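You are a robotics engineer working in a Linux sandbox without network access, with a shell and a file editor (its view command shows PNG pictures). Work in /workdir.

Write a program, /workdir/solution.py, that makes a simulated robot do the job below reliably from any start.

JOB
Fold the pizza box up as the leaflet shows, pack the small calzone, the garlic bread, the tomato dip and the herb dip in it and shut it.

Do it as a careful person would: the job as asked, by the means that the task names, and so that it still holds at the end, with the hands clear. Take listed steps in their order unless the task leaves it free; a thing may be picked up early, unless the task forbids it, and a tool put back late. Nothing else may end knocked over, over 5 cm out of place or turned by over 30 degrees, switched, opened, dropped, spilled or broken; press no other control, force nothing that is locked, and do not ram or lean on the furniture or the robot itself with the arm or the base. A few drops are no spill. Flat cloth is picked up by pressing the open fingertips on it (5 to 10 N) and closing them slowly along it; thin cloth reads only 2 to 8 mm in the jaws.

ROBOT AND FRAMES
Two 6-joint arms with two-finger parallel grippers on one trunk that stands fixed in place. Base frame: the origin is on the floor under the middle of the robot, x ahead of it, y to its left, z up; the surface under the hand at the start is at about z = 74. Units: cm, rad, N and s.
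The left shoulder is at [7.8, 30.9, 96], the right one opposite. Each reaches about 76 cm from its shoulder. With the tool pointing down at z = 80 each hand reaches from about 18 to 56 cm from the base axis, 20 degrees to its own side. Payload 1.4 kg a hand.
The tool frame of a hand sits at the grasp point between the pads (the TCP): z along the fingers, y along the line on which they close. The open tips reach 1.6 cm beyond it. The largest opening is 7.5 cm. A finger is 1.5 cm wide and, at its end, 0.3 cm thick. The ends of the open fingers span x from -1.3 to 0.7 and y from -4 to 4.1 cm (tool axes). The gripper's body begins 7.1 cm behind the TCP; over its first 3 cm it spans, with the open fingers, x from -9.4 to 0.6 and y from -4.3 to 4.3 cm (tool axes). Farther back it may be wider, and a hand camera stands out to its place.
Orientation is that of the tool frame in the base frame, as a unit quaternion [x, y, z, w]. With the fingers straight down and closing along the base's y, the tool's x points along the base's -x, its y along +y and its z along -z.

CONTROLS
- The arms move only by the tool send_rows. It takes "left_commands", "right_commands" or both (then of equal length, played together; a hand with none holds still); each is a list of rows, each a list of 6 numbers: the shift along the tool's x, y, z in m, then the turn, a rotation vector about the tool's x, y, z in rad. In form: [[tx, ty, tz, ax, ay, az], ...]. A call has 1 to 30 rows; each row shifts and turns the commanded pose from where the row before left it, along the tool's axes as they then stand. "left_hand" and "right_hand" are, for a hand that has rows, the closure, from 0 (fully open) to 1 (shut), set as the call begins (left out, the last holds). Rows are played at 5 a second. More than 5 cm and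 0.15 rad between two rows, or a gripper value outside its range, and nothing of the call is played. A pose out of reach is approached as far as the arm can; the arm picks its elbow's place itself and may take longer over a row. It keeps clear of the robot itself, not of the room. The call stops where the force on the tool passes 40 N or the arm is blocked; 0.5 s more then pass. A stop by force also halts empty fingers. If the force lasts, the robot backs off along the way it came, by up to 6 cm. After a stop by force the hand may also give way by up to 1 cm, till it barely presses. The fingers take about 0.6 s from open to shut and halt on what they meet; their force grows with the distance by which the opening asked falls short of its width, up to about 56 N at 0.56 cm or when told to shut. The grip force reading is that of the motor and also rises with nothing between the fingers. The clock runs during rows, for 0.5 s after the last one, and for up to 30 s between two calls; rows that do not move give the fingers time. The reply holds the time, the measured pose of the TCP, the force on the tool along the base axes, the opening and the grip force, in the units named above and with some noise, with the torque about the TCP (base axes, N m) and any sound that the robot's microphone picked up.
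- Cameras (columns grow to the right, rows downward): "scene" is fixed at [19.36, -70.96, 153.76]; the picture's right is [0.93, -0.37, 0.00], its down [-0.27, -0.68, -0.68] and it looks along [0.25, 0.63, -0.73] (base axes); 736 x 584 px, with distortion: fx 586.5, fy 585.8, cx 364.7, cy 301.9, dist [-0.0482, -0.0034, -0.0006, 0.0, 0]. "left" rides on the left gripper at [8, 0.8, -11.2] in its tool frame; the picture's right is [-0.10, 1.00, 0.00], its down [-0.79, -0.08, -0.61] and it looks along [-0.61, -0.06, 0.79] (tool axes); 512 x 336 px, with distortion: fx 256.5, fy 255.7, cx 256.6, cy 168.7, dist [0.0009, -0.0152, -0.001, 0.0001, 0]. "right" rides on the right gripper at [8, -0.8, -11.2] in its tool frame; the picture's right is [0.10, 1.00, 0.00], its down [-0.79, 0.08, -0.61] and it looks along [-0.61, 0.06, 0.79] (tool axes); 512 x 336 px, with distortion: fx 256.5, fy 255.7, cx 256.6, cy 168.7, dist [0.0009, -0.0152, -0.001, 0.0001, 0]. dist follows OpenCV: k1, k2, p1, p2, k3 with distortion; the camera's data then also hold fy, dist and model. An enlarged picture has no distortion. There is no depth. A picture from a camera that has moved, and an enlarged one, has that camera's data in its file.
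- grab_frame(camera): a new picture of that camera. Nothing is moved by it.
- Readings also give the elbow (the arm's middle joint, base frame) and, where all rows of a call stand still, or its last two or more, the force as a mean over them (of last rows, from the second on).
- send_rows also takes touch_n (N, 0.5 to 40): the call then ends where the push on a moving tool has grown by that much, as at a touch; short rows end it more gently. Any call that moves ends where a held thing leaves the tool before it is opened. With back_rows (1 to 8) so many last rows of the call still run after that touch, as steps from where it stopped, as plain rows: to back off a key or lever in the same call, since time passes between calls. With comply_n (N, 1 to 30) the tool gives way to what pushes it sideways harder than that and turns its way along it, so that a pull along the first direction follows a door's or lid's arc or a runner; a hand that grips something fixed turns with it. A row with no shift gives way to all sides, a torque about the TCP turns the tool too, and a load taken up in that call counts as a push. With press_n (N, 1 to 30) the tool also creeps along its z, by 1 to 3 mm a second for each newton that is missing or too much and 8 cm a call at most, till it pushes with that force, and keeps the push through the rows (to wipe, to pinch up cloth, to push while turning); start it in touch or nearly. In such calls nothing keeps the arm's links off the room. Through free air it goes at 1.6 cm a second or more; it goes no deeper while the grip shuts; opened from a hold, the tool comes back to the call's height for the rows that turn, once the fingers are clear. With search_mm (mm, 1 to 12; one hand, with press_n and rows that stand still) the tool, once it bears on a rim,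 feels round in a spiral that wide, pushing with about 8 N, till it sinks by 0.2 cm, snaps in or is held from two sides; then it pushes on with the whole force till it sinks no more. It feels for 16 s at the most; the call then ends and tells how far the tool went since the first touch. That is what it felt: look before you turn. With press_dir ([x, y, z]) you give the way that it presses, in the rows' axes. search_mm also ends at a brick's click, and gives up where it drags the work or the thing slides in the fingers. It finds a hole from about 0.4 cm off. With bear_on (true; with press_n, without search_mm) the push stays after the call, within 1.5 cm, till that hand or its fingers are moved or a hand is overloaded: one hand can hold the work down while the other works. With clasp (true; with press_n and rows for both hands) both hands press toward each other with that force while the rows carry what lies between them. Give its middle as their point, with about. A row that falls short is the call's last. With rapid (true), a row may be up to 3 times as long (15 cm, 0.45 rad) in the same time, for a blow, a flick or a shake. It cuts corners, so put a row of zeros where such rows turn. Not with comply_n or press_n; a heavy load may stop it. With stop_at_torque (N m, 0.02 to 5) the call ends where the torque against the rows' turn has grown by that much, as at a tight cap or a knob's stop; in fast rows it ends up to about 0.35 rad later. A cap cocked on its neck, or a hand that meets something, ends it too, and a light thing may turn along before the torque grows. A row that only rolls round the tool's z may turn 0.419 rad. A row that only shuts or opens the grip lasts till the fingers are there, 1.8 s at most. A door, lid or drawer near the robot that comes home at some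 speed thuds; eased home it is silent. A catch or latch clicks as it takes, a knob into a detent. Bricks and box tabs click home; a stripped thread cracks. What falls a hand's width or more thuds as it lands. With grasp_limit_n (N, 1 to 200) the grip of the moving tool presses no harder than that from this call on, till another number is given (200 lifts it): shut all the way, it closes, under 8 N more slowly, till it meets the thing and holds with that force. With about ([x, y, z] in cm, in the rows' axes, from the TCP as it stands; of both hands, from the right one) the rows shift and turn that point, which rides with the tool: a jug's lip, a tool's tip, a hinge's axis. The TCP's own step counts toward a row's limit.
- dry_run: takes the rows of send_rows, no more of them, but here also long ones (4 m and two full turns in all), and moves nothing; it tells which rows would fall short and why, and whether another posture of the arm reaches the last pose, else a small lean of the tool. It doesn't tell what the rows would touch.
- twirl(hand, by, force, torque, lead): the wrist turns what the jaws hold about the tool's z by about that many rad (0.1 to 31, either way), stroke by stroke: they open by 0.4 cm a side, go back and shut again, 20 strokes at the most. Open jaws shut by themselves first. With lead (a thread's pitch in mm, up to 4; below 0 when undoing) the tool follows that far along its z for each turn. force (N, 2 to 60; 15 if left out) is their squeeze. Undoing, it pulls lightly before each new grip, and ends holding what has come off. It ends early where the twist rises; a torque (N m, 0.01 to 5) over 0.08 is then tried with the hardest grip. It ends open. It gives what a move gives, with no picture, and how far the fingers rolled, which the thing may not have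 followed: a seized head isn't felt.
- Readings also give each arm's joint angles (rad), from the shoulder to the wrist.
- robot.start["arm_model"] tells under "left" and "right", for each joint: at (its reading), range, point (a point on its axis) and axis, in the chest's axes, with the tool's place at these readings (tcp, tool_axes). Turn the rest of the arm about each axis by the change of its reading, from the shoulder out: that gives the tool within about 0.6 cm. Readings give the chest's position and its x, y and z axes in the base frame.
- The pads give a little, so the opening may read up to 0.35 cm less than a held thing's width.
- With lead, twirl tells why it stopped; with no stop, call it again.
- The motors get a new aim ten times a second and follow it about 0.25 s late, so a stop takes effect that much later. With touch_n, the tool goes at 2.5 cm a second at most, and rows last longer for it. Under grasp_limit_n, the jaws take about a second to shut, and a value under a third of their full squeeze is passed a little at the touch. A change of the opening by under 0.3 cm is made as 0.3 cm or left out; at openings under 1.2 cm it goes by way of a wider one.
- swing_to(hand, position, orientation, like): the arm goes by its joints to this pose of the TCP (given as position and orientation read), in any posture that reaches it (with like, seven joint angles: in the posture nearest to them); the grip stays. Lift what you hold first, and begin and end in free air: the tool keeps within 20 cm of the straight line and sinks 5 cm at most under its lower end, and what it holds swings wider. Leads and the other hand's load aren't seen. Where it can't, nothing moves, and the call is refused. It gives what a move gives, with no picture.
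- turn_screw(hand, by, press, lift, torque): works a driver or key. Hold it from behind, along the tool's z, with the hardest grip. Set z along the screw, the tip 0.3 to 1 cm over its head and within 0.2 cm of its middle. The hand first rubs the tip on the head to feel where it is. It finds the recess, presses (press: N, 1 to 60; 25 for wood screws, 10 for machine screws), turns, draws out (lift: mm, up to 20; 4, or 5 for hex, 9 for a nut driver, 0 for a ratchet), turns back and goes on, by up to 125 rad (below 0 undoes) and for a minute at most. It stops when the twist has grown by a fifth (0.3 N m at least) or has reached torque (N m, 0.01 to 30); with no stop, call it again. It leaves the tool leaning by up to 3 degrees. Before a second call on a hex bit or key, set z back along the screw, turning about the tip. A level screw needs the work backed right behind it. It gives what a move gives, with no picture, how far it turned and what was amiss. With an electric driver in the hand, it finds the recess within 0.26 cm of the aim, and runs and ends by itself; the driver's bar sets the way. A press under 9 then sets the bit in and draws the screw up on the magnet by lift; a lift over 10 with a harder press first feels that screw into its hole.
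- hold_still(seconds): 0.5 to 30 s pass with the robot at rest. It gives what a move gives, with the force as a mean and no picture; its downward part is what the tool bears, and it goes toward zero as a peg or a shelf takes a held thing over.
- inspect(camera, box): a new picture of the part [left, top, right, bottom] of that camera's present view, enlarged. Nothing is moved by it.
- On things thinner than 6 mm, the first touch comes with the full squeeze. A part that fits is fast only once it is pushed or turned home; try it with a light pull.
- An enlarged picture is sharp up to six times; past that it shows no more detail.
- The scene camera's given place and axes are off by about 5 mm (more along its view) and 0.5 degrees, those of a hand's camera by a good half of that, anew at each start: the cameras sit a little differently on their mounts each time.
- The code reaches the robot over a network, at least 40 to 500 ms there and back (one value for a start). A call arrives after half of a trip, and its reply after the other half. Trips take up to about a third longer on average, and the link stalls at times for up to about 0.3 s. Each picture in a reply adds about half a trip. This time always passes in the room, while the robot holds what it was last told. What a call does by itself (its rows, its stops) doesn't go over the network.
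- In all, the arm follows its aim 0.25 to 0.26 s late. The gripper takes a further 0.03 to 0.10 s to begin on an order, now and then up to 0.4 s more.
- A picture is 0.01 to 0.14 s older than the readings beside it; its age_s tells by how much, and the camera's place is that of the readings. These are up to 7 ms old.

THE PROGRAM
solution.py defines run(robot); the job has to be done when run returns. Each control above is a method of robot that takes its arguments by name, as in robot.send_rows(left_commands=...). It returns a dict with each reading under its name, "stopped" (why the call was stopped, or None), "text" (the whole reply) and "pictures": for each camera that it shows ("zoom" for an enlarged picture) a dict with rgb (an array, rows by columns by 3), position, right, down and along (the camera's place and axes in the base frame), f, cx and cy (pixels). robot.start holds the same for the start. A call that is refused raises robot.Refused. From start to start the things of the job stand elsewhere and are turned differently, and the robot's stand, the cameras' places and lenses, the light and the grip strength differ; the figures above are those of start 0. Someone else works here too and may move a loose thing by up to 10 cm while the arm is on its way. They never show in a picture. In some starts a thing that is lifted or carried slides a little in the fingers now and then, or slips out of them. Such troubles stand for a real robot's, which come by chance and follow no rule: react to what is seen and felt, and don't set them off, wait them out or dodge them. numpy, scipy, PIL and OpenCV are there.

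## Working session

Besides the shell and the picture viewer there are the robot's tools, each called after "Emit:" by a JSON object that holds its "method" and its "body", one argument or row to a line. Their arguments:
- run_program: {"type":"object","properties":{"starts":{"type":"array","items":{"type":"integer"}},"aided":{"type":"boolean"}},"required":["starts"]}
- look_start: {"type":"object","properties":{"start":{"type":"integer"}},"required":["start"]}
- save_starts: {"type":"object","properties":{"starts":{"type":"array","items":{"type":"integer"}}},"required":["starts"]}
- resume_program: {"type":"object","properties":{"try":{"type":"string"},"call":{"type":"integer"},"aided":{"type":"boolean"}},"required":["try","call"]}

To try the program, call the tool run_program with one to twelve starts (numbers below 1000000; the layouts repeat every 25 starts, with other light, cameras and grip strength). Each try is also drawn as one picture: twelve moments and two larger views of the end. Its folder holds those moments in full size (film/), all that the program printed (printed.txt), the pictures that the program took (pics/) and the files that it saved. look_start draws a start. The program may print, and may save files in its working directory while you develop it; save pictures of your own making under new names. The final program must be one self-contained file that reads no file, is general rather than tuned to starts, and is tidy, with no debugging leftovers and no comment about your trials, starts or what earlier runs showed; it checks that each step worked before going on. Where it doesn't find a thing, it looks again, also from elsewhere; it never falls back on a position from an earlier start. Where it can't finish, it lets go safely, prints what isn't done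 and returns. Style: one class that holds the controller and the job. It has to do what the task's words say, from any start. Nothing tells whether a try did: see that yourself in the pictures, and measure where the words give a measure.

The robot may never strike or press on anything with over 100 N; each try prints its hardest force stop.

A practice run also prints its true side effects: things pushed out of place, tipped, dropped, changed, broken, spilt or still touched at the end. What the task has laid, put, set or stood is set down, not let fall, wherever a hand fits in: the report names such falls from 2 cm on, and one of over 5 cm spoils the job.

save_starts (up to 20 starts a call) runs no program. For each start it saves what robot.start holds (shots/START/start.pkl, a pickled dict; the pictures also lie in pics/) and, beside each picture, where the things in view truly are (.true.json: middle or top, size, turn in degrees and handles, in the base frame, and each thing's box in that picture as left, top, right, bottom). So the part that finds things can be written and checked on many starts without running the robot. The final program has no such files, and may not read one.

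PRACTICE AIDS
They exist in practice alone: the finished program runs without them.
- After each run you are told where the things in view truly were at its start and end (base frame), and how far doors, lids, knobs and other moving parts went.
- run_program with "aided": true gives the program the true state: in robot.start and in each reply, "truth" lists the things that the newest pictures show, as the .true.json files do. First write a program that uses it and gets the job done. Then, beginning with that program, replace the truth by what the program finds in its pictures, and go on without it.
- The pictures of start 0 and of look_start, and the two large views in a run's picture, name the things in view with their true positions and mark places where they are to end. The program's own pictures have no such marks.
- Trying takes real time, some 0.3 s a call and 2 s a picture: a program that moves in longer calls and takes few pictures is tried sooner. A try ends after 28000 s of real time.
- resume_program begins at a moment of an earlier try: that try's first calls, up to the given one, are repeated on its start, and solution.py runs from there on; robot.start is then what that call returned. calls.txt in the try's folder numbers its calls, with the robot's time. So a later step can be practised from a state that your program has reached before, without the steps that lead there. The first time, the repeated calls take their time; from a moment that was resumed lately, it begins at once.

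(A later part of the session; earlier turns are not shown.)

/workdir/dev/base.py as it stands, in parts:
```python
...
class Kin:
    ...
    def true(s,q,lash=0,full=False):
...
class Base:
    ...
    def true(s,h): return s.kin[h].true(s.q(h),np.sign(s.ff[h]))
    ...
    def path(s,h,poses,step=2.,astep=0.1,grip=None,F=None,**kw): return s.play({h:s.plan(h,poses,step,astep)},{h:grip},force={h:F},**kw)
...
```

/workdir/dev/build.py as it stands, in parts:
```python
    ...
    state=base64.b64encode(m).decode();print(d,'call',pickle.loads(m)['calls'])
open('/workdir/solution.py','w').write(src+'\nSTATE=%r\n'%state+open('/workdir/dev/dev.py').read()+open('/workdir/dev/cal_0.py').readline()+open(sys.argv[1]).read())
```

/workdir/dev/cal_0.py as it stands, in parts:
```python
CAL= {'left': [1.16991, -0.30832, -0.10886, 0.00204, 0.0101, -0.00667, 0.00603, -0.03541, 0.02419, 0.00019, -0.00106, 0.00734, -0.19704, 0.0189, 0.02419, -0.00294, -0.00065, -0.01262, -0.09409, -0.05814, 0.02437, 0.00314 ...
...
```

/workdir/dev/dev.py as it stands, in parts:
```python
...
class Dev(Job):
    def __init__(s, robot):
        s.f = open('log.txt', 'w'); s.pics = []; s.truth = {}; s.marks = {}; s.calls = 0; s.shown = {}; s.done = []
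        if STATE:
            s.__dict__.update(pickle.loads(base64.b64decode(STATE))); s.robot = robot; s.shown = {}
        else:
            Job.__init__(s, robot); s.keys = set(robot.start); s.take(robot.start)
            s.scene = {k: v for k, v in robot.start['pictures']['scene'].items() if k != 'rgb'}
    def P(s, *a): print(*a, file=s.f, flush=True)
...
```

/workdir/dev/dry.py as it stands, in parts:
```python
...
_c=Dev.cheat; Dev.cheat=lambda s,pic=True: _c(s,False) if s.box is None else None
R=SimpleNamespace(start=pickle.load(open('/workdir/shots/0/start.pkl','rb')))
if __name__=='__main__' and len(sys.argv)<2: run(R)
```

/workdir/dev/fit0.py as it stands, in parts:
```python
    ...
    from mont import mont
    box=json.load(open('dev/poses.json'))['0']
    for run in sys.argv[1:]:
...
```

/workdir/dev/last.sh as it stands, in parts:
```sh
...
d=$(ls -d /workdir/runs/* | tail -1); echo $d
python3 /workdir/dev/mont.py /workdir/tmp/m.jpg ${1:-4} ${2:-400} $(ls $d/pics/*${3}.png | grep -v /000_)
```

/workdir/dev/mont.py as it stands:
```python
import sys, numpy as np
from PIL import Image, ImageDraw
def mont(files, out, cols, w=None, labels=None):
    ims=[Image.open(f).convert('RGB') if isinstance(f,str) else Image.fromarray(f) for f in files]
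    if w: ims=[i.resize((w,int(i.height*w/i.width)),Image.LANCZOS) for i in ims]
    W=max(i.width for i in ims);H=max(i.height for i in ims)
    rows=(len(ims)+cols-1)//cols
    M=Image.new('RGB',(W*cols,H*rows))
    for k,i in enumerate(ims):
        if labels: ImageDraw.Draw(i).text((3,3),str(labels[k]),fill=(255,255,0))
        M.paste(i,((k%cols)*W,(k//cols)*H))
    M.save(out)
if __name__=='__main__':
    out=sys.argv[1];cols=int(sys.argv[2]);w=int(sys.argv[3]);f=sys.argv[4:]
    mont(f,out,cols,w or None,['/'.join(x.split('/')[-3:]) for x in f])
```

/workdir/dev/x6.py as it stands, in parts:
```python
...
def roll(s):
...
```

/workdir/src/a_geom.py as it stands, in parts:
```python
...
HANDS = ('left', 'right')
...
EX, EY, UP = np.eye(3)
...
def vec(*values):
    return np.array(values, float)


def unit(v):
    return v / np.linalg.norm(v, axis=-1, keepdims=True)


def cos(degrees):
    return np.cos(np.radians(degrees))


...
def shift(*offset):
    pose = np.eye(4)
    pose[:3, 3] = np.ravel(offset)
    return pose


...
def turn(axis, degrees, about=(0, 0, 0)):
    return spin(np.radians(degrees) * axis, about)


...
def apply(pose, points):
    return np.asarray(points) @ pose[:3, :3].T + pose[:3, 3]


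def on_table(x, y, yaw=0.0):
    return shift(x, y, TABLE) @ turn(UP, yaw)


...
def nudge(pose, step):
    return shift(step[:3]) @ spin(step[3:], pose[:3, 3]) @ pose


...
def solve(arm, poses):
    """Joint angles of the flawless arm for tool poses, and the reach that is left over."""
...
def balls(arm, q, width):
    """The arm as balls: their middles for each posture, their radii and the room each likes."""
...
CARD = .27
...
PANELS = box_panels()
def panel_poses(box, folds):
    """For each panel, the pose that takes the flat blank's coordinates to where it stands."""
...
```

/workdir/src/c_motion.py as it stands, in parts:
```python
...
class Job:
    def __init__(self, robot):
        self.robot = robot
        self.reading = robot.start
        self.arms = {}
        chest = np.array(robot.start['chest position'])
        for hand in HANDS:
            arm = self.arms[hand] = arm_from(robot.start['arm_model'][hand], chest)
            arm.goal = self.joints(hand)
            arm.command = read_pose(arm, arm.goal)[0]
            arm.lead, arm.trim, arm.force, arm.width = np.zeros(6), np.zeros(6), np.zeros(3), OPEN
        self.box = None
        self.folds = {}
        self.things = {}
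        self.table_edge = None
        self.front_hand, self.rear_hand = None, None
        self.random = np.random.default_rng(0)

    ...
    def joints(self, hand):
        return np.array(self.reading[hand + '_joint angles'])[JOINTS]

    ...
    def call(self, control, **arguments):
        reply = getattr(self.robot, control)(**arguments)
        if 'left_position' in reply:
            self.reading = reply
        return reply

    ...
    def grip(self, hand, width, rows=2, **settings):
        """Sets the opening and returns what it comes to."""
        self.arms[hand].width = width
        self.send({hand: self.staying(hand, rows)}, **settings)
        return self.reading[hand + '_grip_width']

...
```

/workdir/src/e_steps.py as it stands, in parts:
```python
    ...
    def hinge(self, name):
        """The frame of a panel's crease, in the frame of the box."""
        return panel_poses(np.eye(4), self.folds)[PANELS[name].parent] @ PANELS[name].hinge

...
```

View /workdir/tmp/a.jpg

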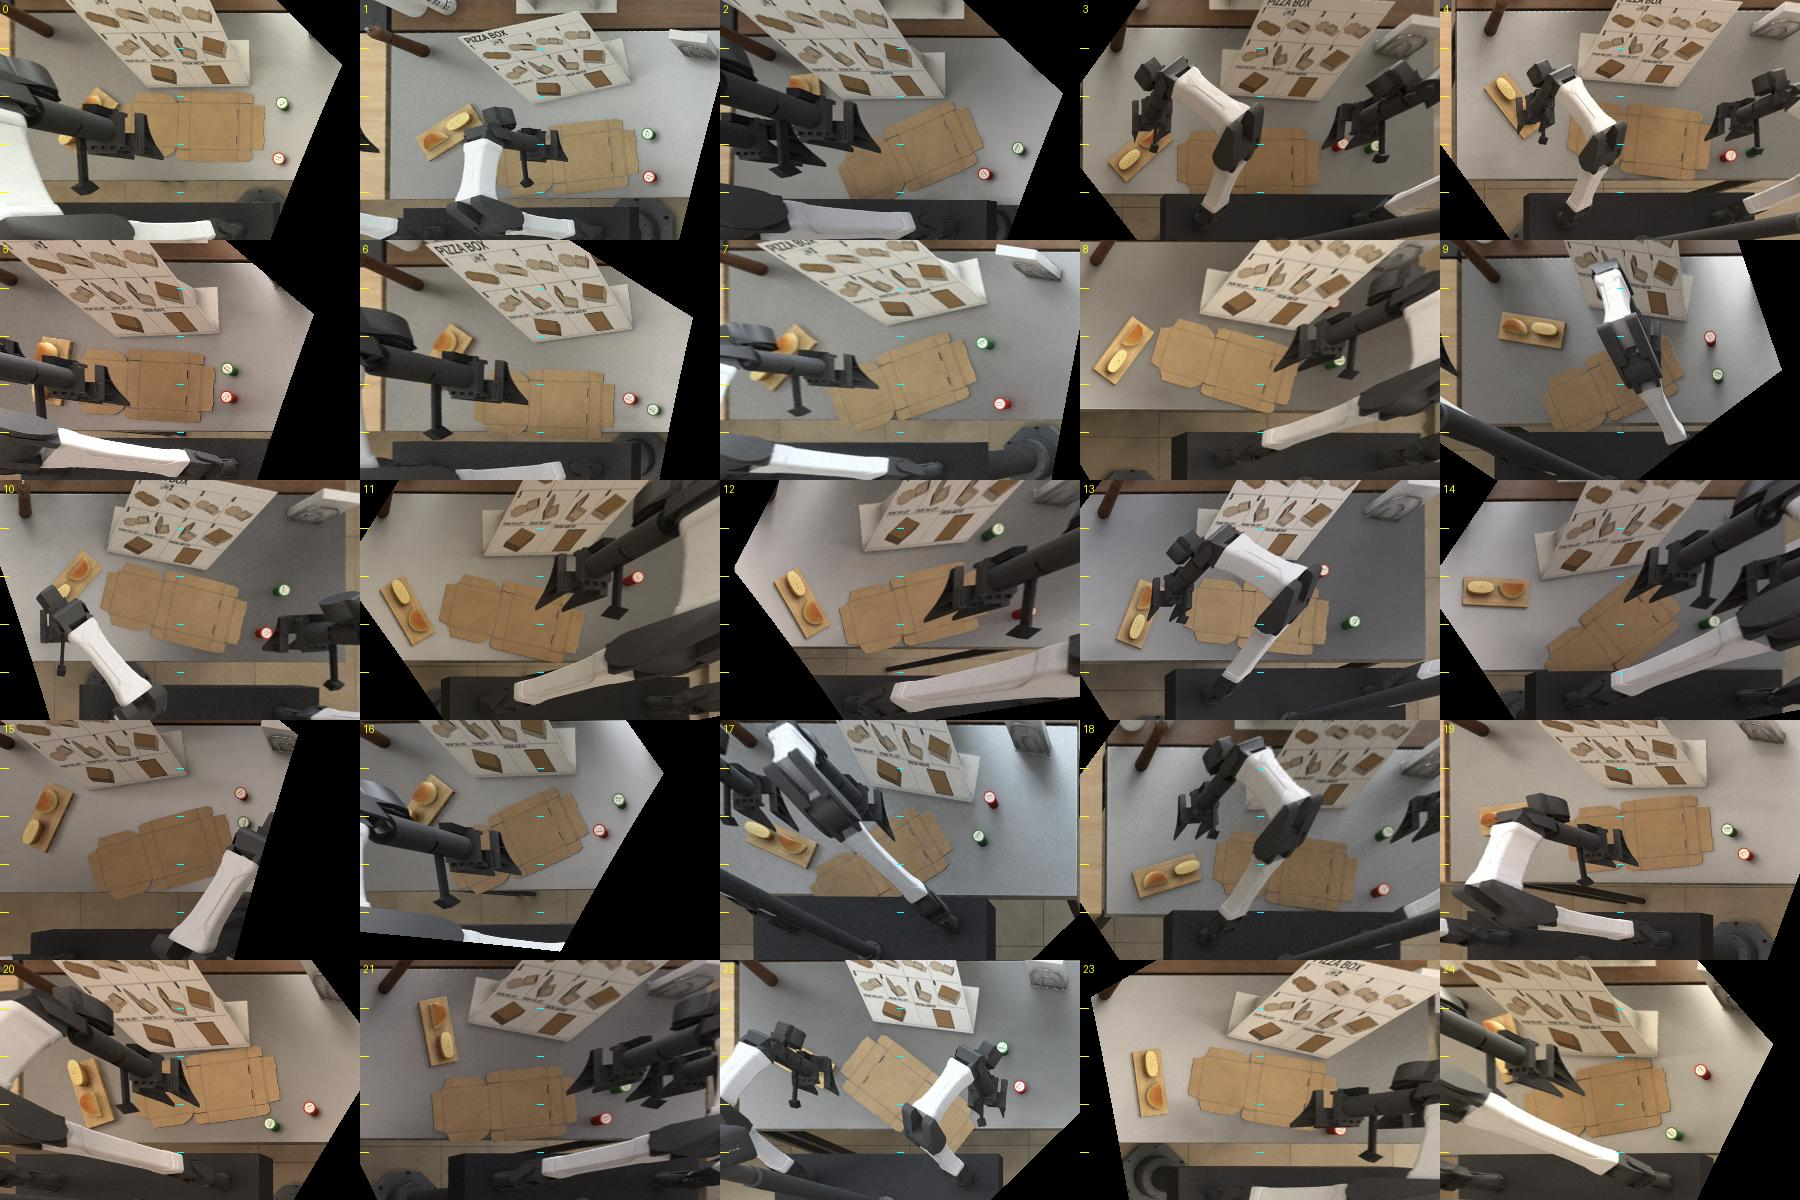

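```bash
cd /workdir
cat > src/b_vision.py <<'E'

# ---------------------------------------------------------------- pictures

EYE = vec(8, 0, -11.2)  # a hand's camera in the tool frame
SIGHT = unit(vec(-.38, 0, .92))  # its line of sight to where the fingers are not in the way


def camera_of(picture):
    pose = shift(picture['position'])
    axes = np.transpose([picture['right'], picture['down'], picture['along']])
    pose[:3, :3] = Rotation.from_matrix(axes).as_matrix()
    return SimpleNamespace(
        pose=pose, focus=vec(picture['f'], picture.get('fy', picture['f'])),
        middle=vec(picture['cx'], picture['cy']), dist=picture.get('dist', np.zeros(5)),
        size=picture['rgb'].shape[:2])


def tones_of(picture):
    """Logarithms of brightness, of red over blue and of red over green."""
    red, green, blue = cv2.split(np.log(cv2.GaussianBlur(np.float32(picture['rgb']), (0, 0), .8) + 12))
    return cv2.merge([green, red - blue, red - green])


def project(view, points):
    local = (points - view.pose[:3, 3]) @ view.pose[:3, :3]
    flat = np.where(local[..., 2:] > 1, local[..., :2] / local[..., 2:].clip(1), 9).clip(-9, 9)
    square = np.square(flat).sum(-1, keepdims=True).clip(max=2)
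    k1, k2, p1, p2, k3 = view.dist
    stretch = np.polyval([k3, k2, k1, 1], square) + 2 * flat @ [[p2], [p1]]
    return (flat * stretch + square * (p2, p1)) * view.focus + view.middle


def sample(image, pixels):
    return cv2.remap(image, np.float32(pixels), None, cv2.INTER_LINEAR)


def open_parts(view, bodies):
    """A mask of the picture that is 1 where no arm is in the way."""
    mask = np.ones(view.size, np.uint8)
    for body in bodies:
        local = apply(np.linalg.inv(view.pose), body.middle[0])
        for spot, pixel, radius in zip(local, project(view, body.middle[0]), body.radius):
            if spot[2] > radius + 1:
                size = view.focus[0] * (1.1 * radius + .3) * np.linalg.norm(spot) / spot[2] ** 2
                cv2.circle(mask, pixel.astype(int).tolist(), int(size), 0, -1)
    return mask


def strewn(corners, spacing):
    """Points along the sides of a polygon, and the direction of the side at each."""
    points, ways = [], []
    for a, b in zip(corners, np.roll(corners, -1, 0)):
        count = int(np.linalg.norm(b - a) / spacing)
        points += [a + (b - a) * (k + .5) / count for k in range(count)]
        ways += [unit(b - a)] * count
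    return np.array(points), np.array(ways)


def blank_edges():
    """Points on all cuts and creases: their panel, the one beyond, and the way into the panel."""
    names, rows = list(PANELS), []
    for name, panel in PANELS.items():
        for point, along in zip(*strewn(panel.corners, .65)):
            joined = [other for other, p in PANELS.items() if p.parent and name in (other, p.parent)
                      and abs((point - p.hinge[:3, 3]) @ p.hinge[:3, 1]) < .1]
            inward = np.cross(UP, along)
            inward *= np.sign(inward @ (panel.corners.mean(0) - point))
            if joined in ([], [name]):
                rows.append((point, along, inward, names.index(name),
                             names.index(panel.parent if joined else name)))
    return [np.array(column) for column in zip(*rows)]


def rides_on(name, crease):
    return name is not None and (name == crease or rides_on(PANELS[name].parent, crease))


BLANK_EDGES = blank_edges()
CREASES = list(PANELS)[1:]
RIDES = np.array([[rides_on(name, crease) for crease in CREASES] for name in PANELS])


def card_depths(poses, eye, points):
    """How far from the eye the rays to the points meet each panel."""
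    rays, depths = unit(points - eye), []
    for pose, panel in zip(poses, PANELS.values()):
        start, ways = apply(np.linalg.inv(pose), eye), rays @ pose[:3, :3]
        depth = (CARD / 2 - start[2]) / (ways[:, 2] + 1e-9)
        hull = cv2.convexHull(np.float32(panel.corners[:, :2]))[:, 0]
        outward = (np.roll(hull, -1, 0) - hull) @ [[0, -1], [1, 0]]
        inside = ((start + ways * depth[:, None])[:, :2] @ outward.T < (hull * outward).sum(1)).all(1)
        depths.append(np.where(inside & (depth > 0), depth, np.inf))
    return np.array(depths)


def box_edges(state, eye, unsure=()):
    """The edges that a box (x, y, yaw and the creases' angles) shows to an eye.

    across points away from the card and square to the line of sight; slopes tell how far
    an edge moves that way with each part of the state; bare edges have no card behind them.
    """
    named = panel_poses(on_table(*state[:3]), dict(zip(CREASES, state[3:])))
    poses = np.array([named[name] for name in PANELS])
    *flat, panel, beyond = BLANK_EDGES
    points, along, inward = np.einsum('nij,knj->kni', poses[panel, :3, :3], flat)
    points = points + poses[panel, :3, 3]
    onward = -np.einsum('nij,nj->ni', poses[beyond, :3, :3], flat[2])

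    def dot(a, b):
        return np.sum(a * b, 1, keepdims=True)

    across = unit(np.cross(along, eye - points))
    across *= np.where(dot(across, inward) > 0, -1, 1)
    face, other = [poses[k, :3, 2] * np.sign(dot(poses[k, :3, 2], eye - points)) for k in (panel, beyond)]
    creased = (panel != beyond)[:, None]
    spread = creased & (dot(across, onward) > 0)
    points = points + CARD / 2 * across * np.select(
        [spread, creased], [dot(face + other, across) / (1 + dot(face, other)).clip(1), 1],
        abs(dot(face, across)))
    depths, each = card_depths(poses, eye, points), np.arange(len(points))
    depths[panel, each] = depths[beyond, each] = np.inf
    shown = depths.min(0) > np.linalg.norm(points - eye, axis=1) - .3
    shown &= ~(spread & (dot(face, other) > cos(25)))[:, 0]
    shown &= ~RIDES[panel][:, np.isin(CREASES, unsure)].any(1)
    hinges = np.array([poses[0]] + [named[name] @ PANELS[name].hinge for name in CREASES])
    axes = np.radians(np.vstack([UP, -hinges[1:, :3, 0]]))
    turns = np.cross(points, across) @ axes.T + across @ np.cross(hinges[:, :3, 3], axes).T
    turns[:, 1:] *= RIDES[panel]
    bare = np.isinf(card_depths(poses, eye, points + .5 * across).min(0))
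    return part_of(SimpleNamespace(points=points, along=along, across=across, panel=panel, bare=bare,
                                   slopes=np.c_[across[:, :2], turns]), shown)


def outline_edges(corners, state, eye):
    """The same for a rigid outline that stands on the table at x, y and yaw."""
    corners = apply(on_table(*state), corners)
    points, along = strewn(corners, .8)
    across = unit(np.cross(along, eye - points))
    turns = np.radians(np.cross(points - state, across)[:, 2])
    return SimpleNamespace(points=points, along=along, across=across, slopes=np.c_[across[:, :2], turns],
                           panel=np.full(len(points), -1), bare=np.zeros(len(points), bool))


def part_of(edges, keep):
    return SimpleNamespace(**{key: value[keep] for key, value in vars(edges).items()})


def in_sight(view, edges):
    """The edges that lie in the open parts of a picture, with their slopes in pixels."""
    edges.pixels = project(view, edges.points)
    edges = part_of(edges, sample(view.open, [[(0, 0), *edges.pixels]])[0, 1:] > 0)
    rays = edges.points - view.pose[:3, 3]
    edges.lengthwise = (project(view, edges.points + .01 * edges.along) - edges.pixels) * 100
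    edges.normal = unit(edges.lengthwise @ [[0, 1], [-1, 0]])
    scale = 100 * np.sum((project(view, edges.points + .01 * edges.across) - edges.pixels)
                         * edges.normal, 1, keepdims=True)
    edges.normal *= np.sign(scale)
    edges.slopes = abs(scale) * edges.slopes
    edges.camera_slopes = -abs(scale) * np.c_[edges.across, np.cross(rays, edges.across)]
    edges.weight = np.minimum(np.linalg.norm(edges.lengthwise, axis=1) / 7, 1)
    return edges


def steps_near(view, edges, reach):
    """For each edge point, the likeliest steps of tone across it: where, and how telling."""
    offsets = np.arange(-reach - 3, reach + 4)
    line = edges.pixels[:, None] + offsets[:, None] * edges.normal[:, None]
    tones = np.array([sample(view.tones, line + k * unit(edges.lengthwise)[:, None]) for k in (-2.5, 0, 2.5)])
    falls = (tones[:, :, 1:-3, :2] - tones[:, :, 3:-1, :2]) * (1, 1.5)
    strength = np.linalg.norm(falls.mean(0), axis=-1)
    before, here, after = strength[:, :-2], strength[:, 1:-1], strength[:, 2:]
    straight = here ** 2 / (np.square(falls).sum(-1).mean(0)[:, 1:-1] + 1e-9)
    telling = (here > before) * (here >= after) * straight ** 4 * here ** 2 / (here ** 2 + .07 ** 2)
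    clear, brown = sample(view.open, line), tones.mean(0)[..., 1]
    inner, outer = brown[:, 1:-5], brown[:, 6:]

    def ramp(values, low, high):
        return np.interp(values, (low, high), (0, 1))

    fitting = np.where(edges.bare[:, None], .4 + .6 * ramp(inner - outer, .04, .2), .7 * ramp(outer, .2, .35))
    telling *= clear[:, :-6] * clear[:, 6:] * np.where(edges.panel[:, None] < 0, 1, fitting * ramp(inner, .2, .35))
    places = offsets[3:-3] + (after - before) / (4 * here - 2 * before - 2 * after).clip(1e-6)
    best = np.argsort(-telling, 1)[:, :5]
    return np.take_along_axis(places.clip(-99, 99), best, 1), np.take_along_axis(telling, best, 1)


def align(views, shape, guess, spread, tries=1):
    """Fits the edges of a shape to pictures; each camera may give as far as its doubt allows."""
    count, random = len(guess), np.random.default_rng(0)
    spread = np.concatenate([spread] + [view.doubt for view in views])
    best = np.zeros(len(spread))
    for blurs, starts in (((9, 6, 4, 2.5, 1.6), tries), ((3, 2, 1.4), 1), ((1.4, 1.2), 1)):
        parts = []
        for k, view in enumerate(views):
            own = slice(count + 6 * k, count + 6 * k + 6)
            view = SimpleNamespace(**{**vars(view), 'pose': nudge(view.pose, (best * spread)[own])})
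            edges = in_sight(view, shape(guess + (best * spread)[:count], view.pose[:3, 3]))
            if len(edges.points):
                slopes = np.zeros((len(edges.points), len(spread)))
                slopes[:, :count], slopes[:, own] = edges.slopes, edges.camera_slopes
                slopes *= spread
                reach = 2 * blurs[0] + (starts > 1) * min(2 * np.linalg.norm(slopes, axis=1).max(), 50)
                parts.append((slopes, *steps_near(view, edges, int(reach)), edges.weight, edges.panel, edges.bare))
        if not parts:
            return SimpleNamespace(state=guess, score=0, seen=np.zeros(len(PANELS)), met=np.zeros(len(PANELS)))
        slopes, places, telling, weight, panel, bare = map(np.concatenate, zip(*parts))
        moves = random.normal(size=(starts, len(spread))) * (np.arange(starts) > 0)[:, None]
        for blur in blurs:
            misses = places - (moves @ slopes.T)[..., None]
            merits = telling * np.exp(-.5 * np.square(misses / blur))
            miss, merit = np.take_along_axis(misses, merits.argmax(2)[..., None], 2), merits.max(2)
            pulls = slopes.T * (merit * weight)[:, None] / (2 * blur ** 2)
            firmness = pulls @ slopes + np.eye(len(spread))
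            moves += np.linalg.solve(firmness, pulls @ miss - (best + moves)[..., None])[..., 0]
        scores = (merit - np.where(bare, .35, .15)) @ weight - np.square(best + moves).sum(1) / 2
        best, merit, firmness = best + moves[scores.argmax()], merit[scores.argmax()], firmness[scores.argmax()]
    return SimpleNamespace(
        state=guess + (best * spread)[:count], cameras=(best * spread)[count:].reshape(-1, 6),
        score=scores.max(), variance=np.linalg.inv(firmness) * np.outer(spread, spread),
        seen=np.bincount(panel.clip(0), weight * np.where(bare, 1, .5), len(PANELS)),
        met=np.bincount(panel.clip(0), weight * merit, len(PANELS)))

E
cat > dev/vis.py <<'E'
# offline helpers
import sys,glob,pickle,json,time
sys.path.insert(0,'/workdir/dev')
from mont import mont
exec(''.join(open(f).read() for f in sorted(glob.glob('/workdir/src/[a-y]_*.py'))))
np.set_printoptions(precision=2, suppress=True, linewidth=200)
def rundir(r): return glob.glob('/workdir/runs/%s*'%r)[0]
def draw(view,rgb,state,cam=np.zeros(6),shape=None,k=1):
    v=SimpleNamespace(**{**vars(view),'pose':nudge(view.pose,cam)})
    e=in_sight(v,(shape or box_edges)(state,v.pose[:3,3]))
    im=rgb.copy(); im[view.open==0,2]=np.minimum(im[view.open==0,2],195)+60
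    im=cv2.resize(im,None,fx=k,fy=k,interpolation=cv2.INTER_CUBIC)
    for p,b in zip(e.pixels,e.bare): cv2.circle(im,np.round((p+.5)*k-.5).astype(int).tolist(),1,(0,255,0) if b else (0,0,255),-1)
    return im
E
python3 - <<'E'
exec(open('/workdir/dev/vis.py').read())
b=json.load(open('dev/poses.json'))['0']; state=np.r_[b[0],b[1],np.degrees(b[2]),np.zeros(14)]
st,log=pickle.load(open('runs/005_start0/log.pkl','rb'))
J=Job(SimpleNamespace(start=st)); ims=[]
for kind,cmd,r in log:
    if 'left_position' in r: J.reading=r
    if kind!='grab': continue
    h=list(r['pictures'])[0];p=r['pictures'][h]
    v=camera_of(p); v.tones=tones_of(p); v.doubt=np.repeat([1.2,.05],3)
    v.open=open_parts(v,[balls(J.arms[k],J.joints(k),J.reading[k+'_grip_width']) for k in HANDS])
    t=time.time();f=align([v],box_edges,state,np.full(17,.001),40)
    if len(ims)%5==0: print(h,'%.0f %.0f/%.0f'%(f.score,f.met.sum(),f.seen.sum()),f.cameras[0]*(1,1,1,57,57,57),np.sqrt(np.diag(f.variance))[17:]*(1,1,1,57,57,57),'%.2fs'%(time.time()-t))
    ims.append(draw(v,p['rgb'],f.state,f.cameras[0]))
mont(ims[::5][:9],'tmp/m.jpg',3)
E
```

```text
right 42 73/89 [ 0.35 -0.11 -0.8   1.16 -1.09 -1.89] [0.08 0.27 0.07 0.43 0.23 0.15] 0.02sTraceback (most recent call last):
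  File "<stdin>", line 13, in <module>
AttributeError: 'types.SimpleNamespace' object has no attribute 'cameras'
```

View /workdir/tmp/m.jpg

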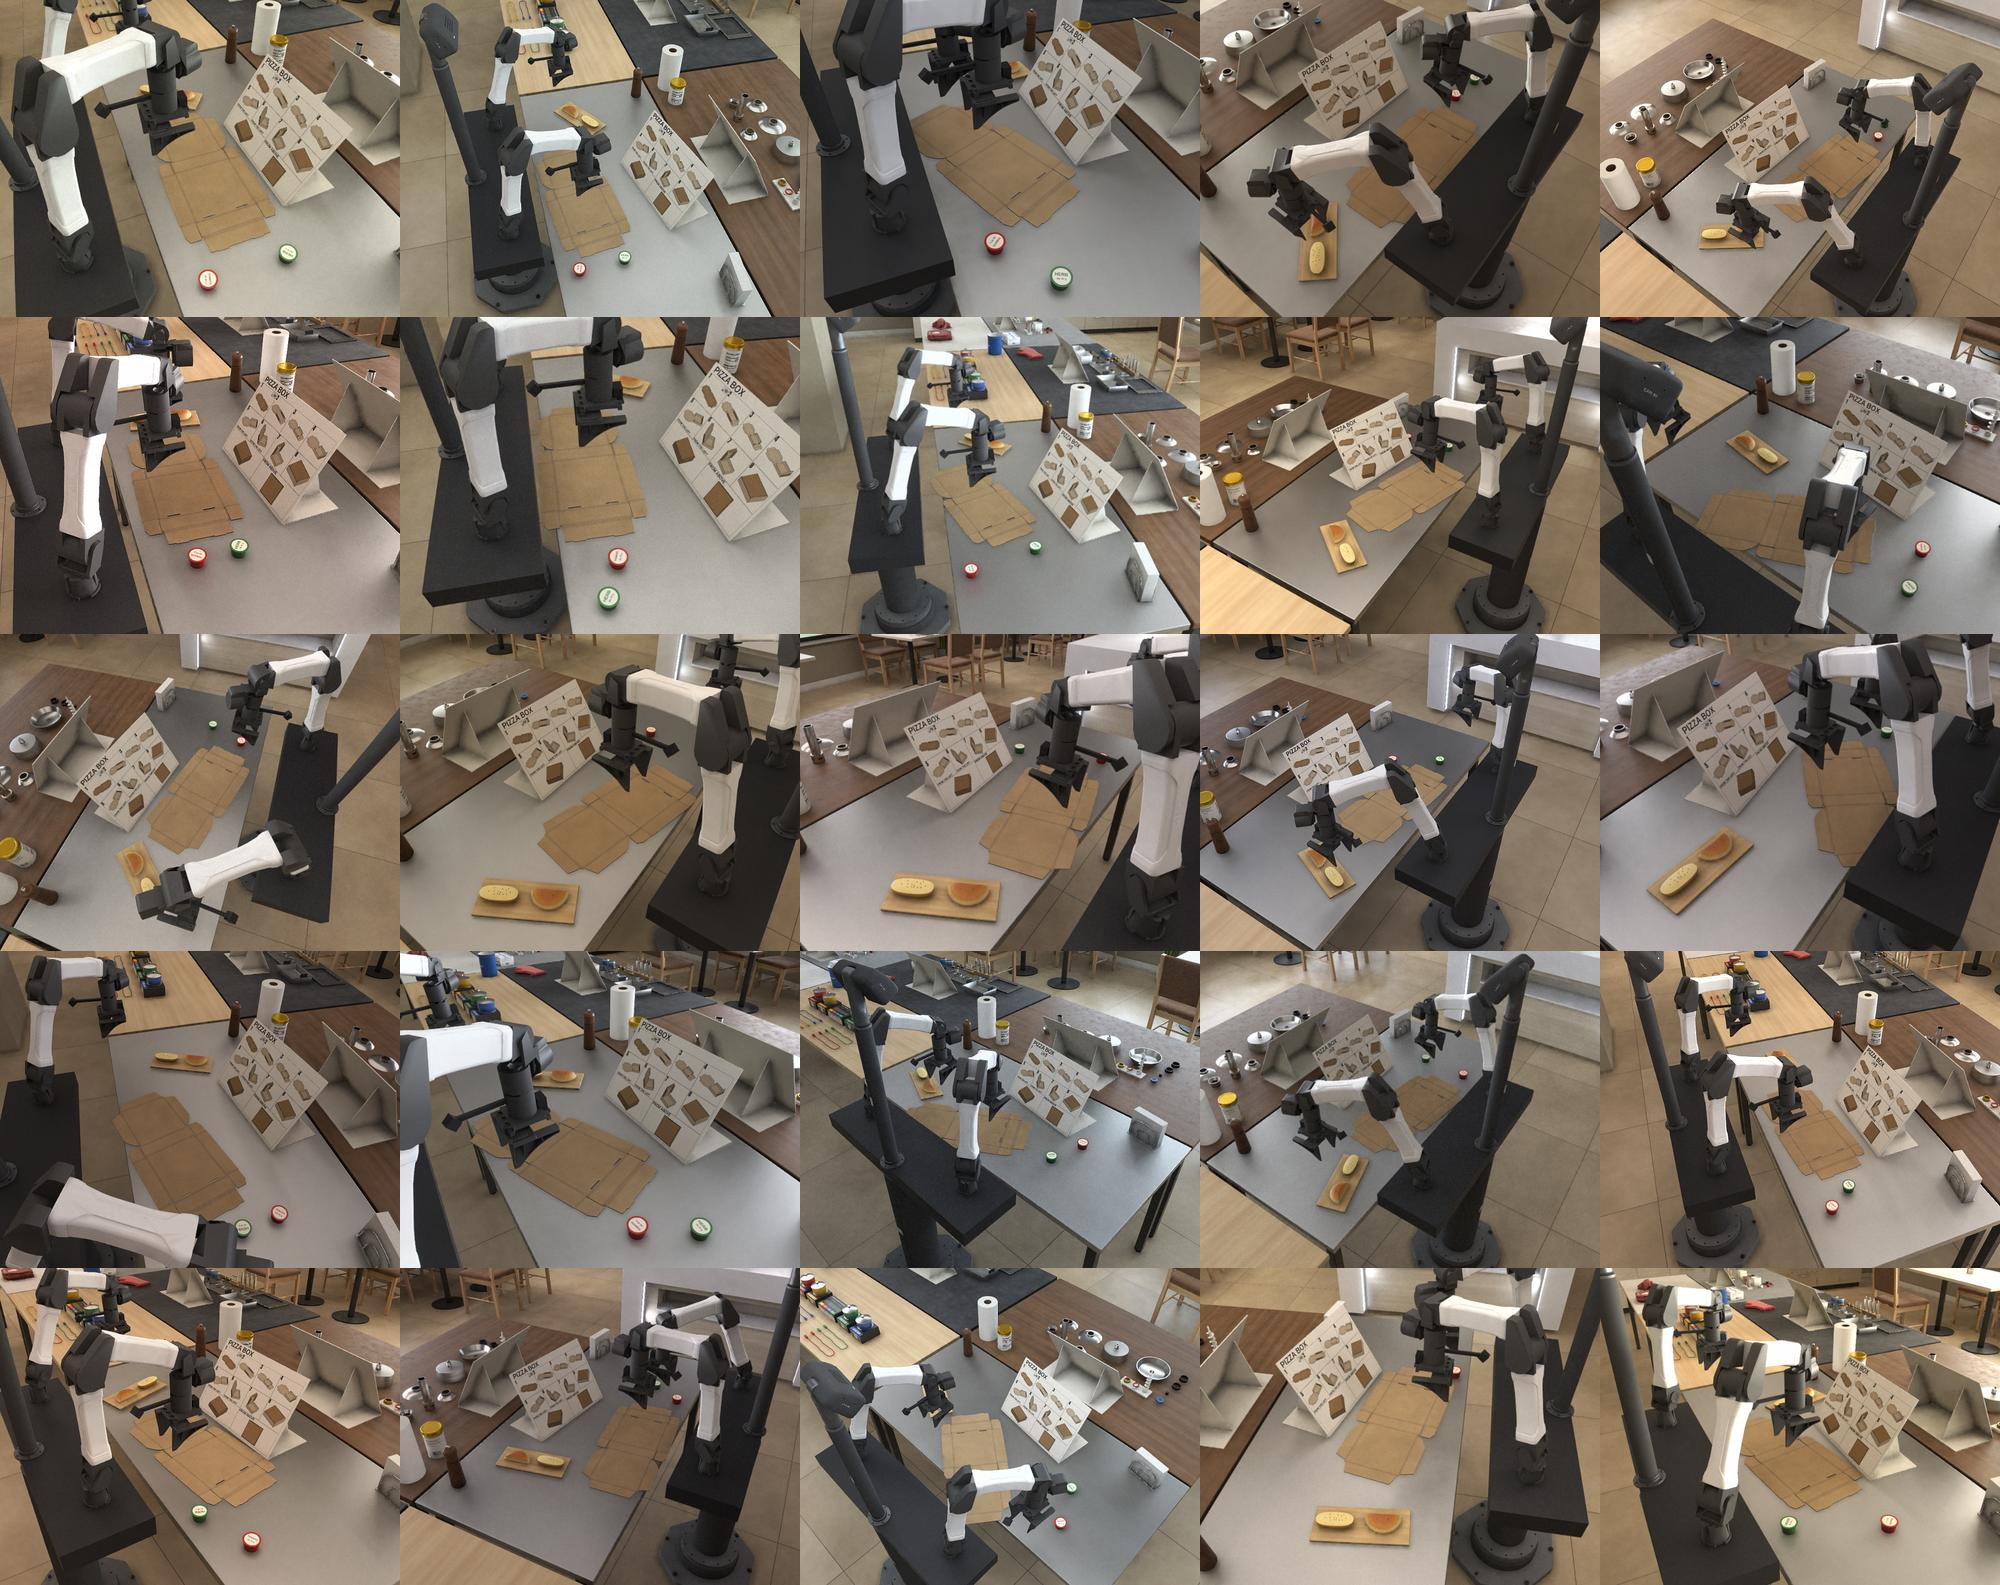

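```bash
cd /workdir && python3 - <<'E'
s=open('src/b_vision.py').read()
s=s.replace("""            return SimpleNamespace(state=guess, score=0, seen=np.zeros(len(PANELS)), met=np.zeros(len(PANELS)))
""","""            return SimpleNamespace(state=guess, cameras=np.zeros((len(views), 6)), score=0,
                                   variance=np.diag(spread ** 2), seen=np.zeros(len(PANELS)), met=np.zeros(len(PANELS)))
""")
open('src/b_vision.py','w').write(s)
exec(open('/workdir/dev/vis.py').read())
b=json.load(open('dev/poses.json'))['0']; state=np.r_[b[0],b[1],np.degrees(b[2]),np.zeros(14)]
st,log=pickle.load(open('runs/005_start0/log.pkl','rb'))
J=Job(SimpleNamespace(start=st)); ims=[]
for kind,cmd,r in log:
    if 'left_position' in r: J.reading=r
    if kind!='grab': continue
    h=list(r['pictures'])[0];p=r['pictures'][h]
    v=camera_of(p); v.tones=tones_of(p); v.doubt=np.repeat([1.2,.05],3)
    v.open=open_parts(v,[balls(J.arms[k],J.joints(k),J.reading[k+'_grip_width']) for k in HANDS])
    t=time.time();f=align([v],box_edges,state,np.full(17,.001),40)
    if f.seen.sum()<60: continue
    if len(ims)%4==0: print(h,'%.0f %.0f/%.0f'%(f.score,f.met.sum(),f.seen.sum()),f.cameras[0]*(1,1,1,57,57,57),np.sqrt(np.diag(f.variance))[17:]*(1,1,1,57,57,57),'%.2fs'%(time.time()-t))
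    ims.append(draw(v,p['rgb'],f.state,f.cameras[0]))
mont(ims[::5][:6],'tmp/m.jpg',3)
E
```

```text
right 42 73/89 [ 0.35 -0.11 -0.8   1.16 -1.09 -1.89] [0.08 0.27 0.07 0.43 0.23 0.15] 0.02s
right 33 57/67 [ 0.23  0.29 -0.27  0.39  0.37 -1.07] [0.28 0.34 0.28 0.66 0.55 0.42] 0.02s
right 32 54/63 [ 0.39  0.33 -0.5   0.91 -0.1  -1.41] [0.46 0.49 0.1  0.57 0.81 0.31] 0.02s
left 38 68/87 [-0.61  0.5  -0.22  1.54  1.57  0.53] [0.38 0.23 0.23 0.32 0.45 0.49] 0.02s
left 32 60/76 [0.33 0.73 0.08 2.51 2.49 1.55] [0.24 0.34 0.47 0.56 0.7  0.3 ] 0.02s
left 45 77/91 [0.43 0.71 0.1  2.5  2.71 1.22] [0.05 0.08 0.32 0.37 0.49 0.23] 0.02s
```

View /workdir/tmp/m.jpg

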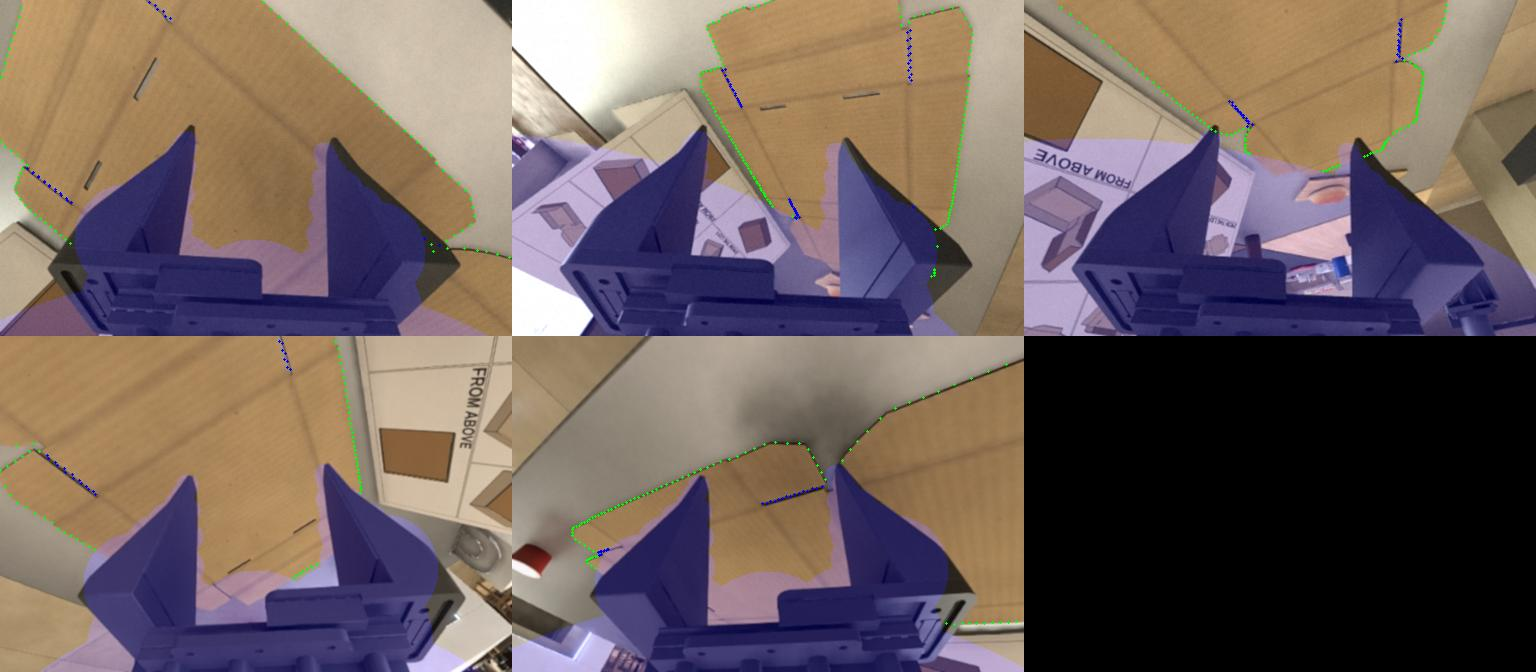

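```bash
cd /workdir && python3 - <<'E'
s=open('src/b_vision.py').read()
a=s.index('def open_parts');b=s.index('def strewn')
s=s[:a]+'''def open_parts(view, bodies):
    """A mask of the picture that is 1 where no arm is in the way."""
    pixels = np.dstack(np.meshgrid(*[np.arange(2, size, 4) for size in view.size[::-1]]))
    rays = unit(np.insert((pixels - view.middle) / view.focus, 2, 1, -1)) @ view.pose[:3, :3].T
    spots = np.vstack([body.middle[0] for body in bodies]) - view.pose[:3, 3]
    sines = (1.1 * np.hstack([body.radius for body in bodies]) + .3) / np.linalg.norm(spots, axis=1)
    spots, sines = spots[sines < .7], sines[sines < .7]
    clear = (np.float32(rays) @ np.float32(unit(spots).T / np.sqrt(1 - sines ** 2))).max(-1) < 1
    return cv2.resize(np.uint8(clear), view.size[::-1], interpolation=cv2.INTER_NEAREST)


'''+s[b:]
open('src/b_vision.py','w').write(s)
exec(open('/workdir/dev/vis.py').read())
from scipy.optimize import least_squares
p=pickle.load(open('shots/0/start.pkl','rb'))['pictures']['scene'];v=camera_of(p)
uv=vec((520,378),(412,232),(493,100),(648,240))
def C(x): return apply(on_table(*x[:3])@turn(EY,x[3]),[(0,-x[4]/2,0),(0,x[4]/2,0),(0,x[4]/2,x[5]),(0,-x[4]/2,x[5])])
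r=least_squares(lambda x:(project(v,C(x))-uv).ravel(),[64,-7,0,20,42,30]);print(r.x,r.fun)
exec(open('dev/cal_0.py').readline())
for h in CAL: print(np.array(CAL[h][36:])*1000)
P=pickle.load(open(rundir('063')+'/pics.pkl','rb'));z=P[2][1]['zoom'];print({a:(b if a!='rgb' else b.shape) for a,b in z.items()})
print(json.load(open('shots/3/pics/000_scene.true.json')).__class__)
E
python3 - <<'E'
import json
d=json.load(open('/workdir/shots/3/pics/000_scene.true.json'))
for t in (d if isinstance(d,list) else d['things']):
    if t['name'] in('pizza box inside','small calzone','herb dip'): print(t)
E
```

```text
[63.93 -7.99  0.79 30.15 41.3  30.07] [ 0.58  2.15 -0.25 -1.88  0.57  1.71 -0.77 -1.85]
[   1.08    1.44   11.53   -4.41   -1.9    -0.47    3.25    0.08   -2.2    -0.21  -42.61 -162.07   78.33   -1.4     1.75   -0.77]
[   0.89   -0.07   11.59   11.52   -2.06   -1.51   -0.29   -0.33   -1.73   -0.97 -548.01 -261.14  334.11   -2.19   -2.02    1.17]
{'position': array([ 19.36, -70.96, 153.76]), 'right': array([ 0.93, -0.37,  0.  ]), 'down': array([-0.27, -0.68, -0.68]), 'along': array([ 0.25,  0.63, -0.73]), 'f': 1528.3, 'cx': 418.5, 'cy': 248.6, 'age_s': 0.108, 'rgb': (582, 736, 3)}
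<class 'dict'>
{'name': 'small calzone', 'centre': [41.9, 45.3, 76.5], 'size': [10.4, 5.4, 3.0], 'yaw': 132.0, 'tilt': 0, 'foot_top_z': [75.0, 78.0], 'box': [204, 386, 236, 437]}
{'name': 'pizza box inside', 'top': [33.2, -4.0, 74.3], 'size': [16.6, 16.6], 'yaw': 0.0}
{'name': 'herb dip', 'centre': [39.2, -46.2, 75.5], 'size': [4.8, 4.7, 2.9], 'yaw': 153.0, 'tilt': 0, 'foot_top_z': [74.0, 76.9], 'box': [495, 136, 516, 157]}
```

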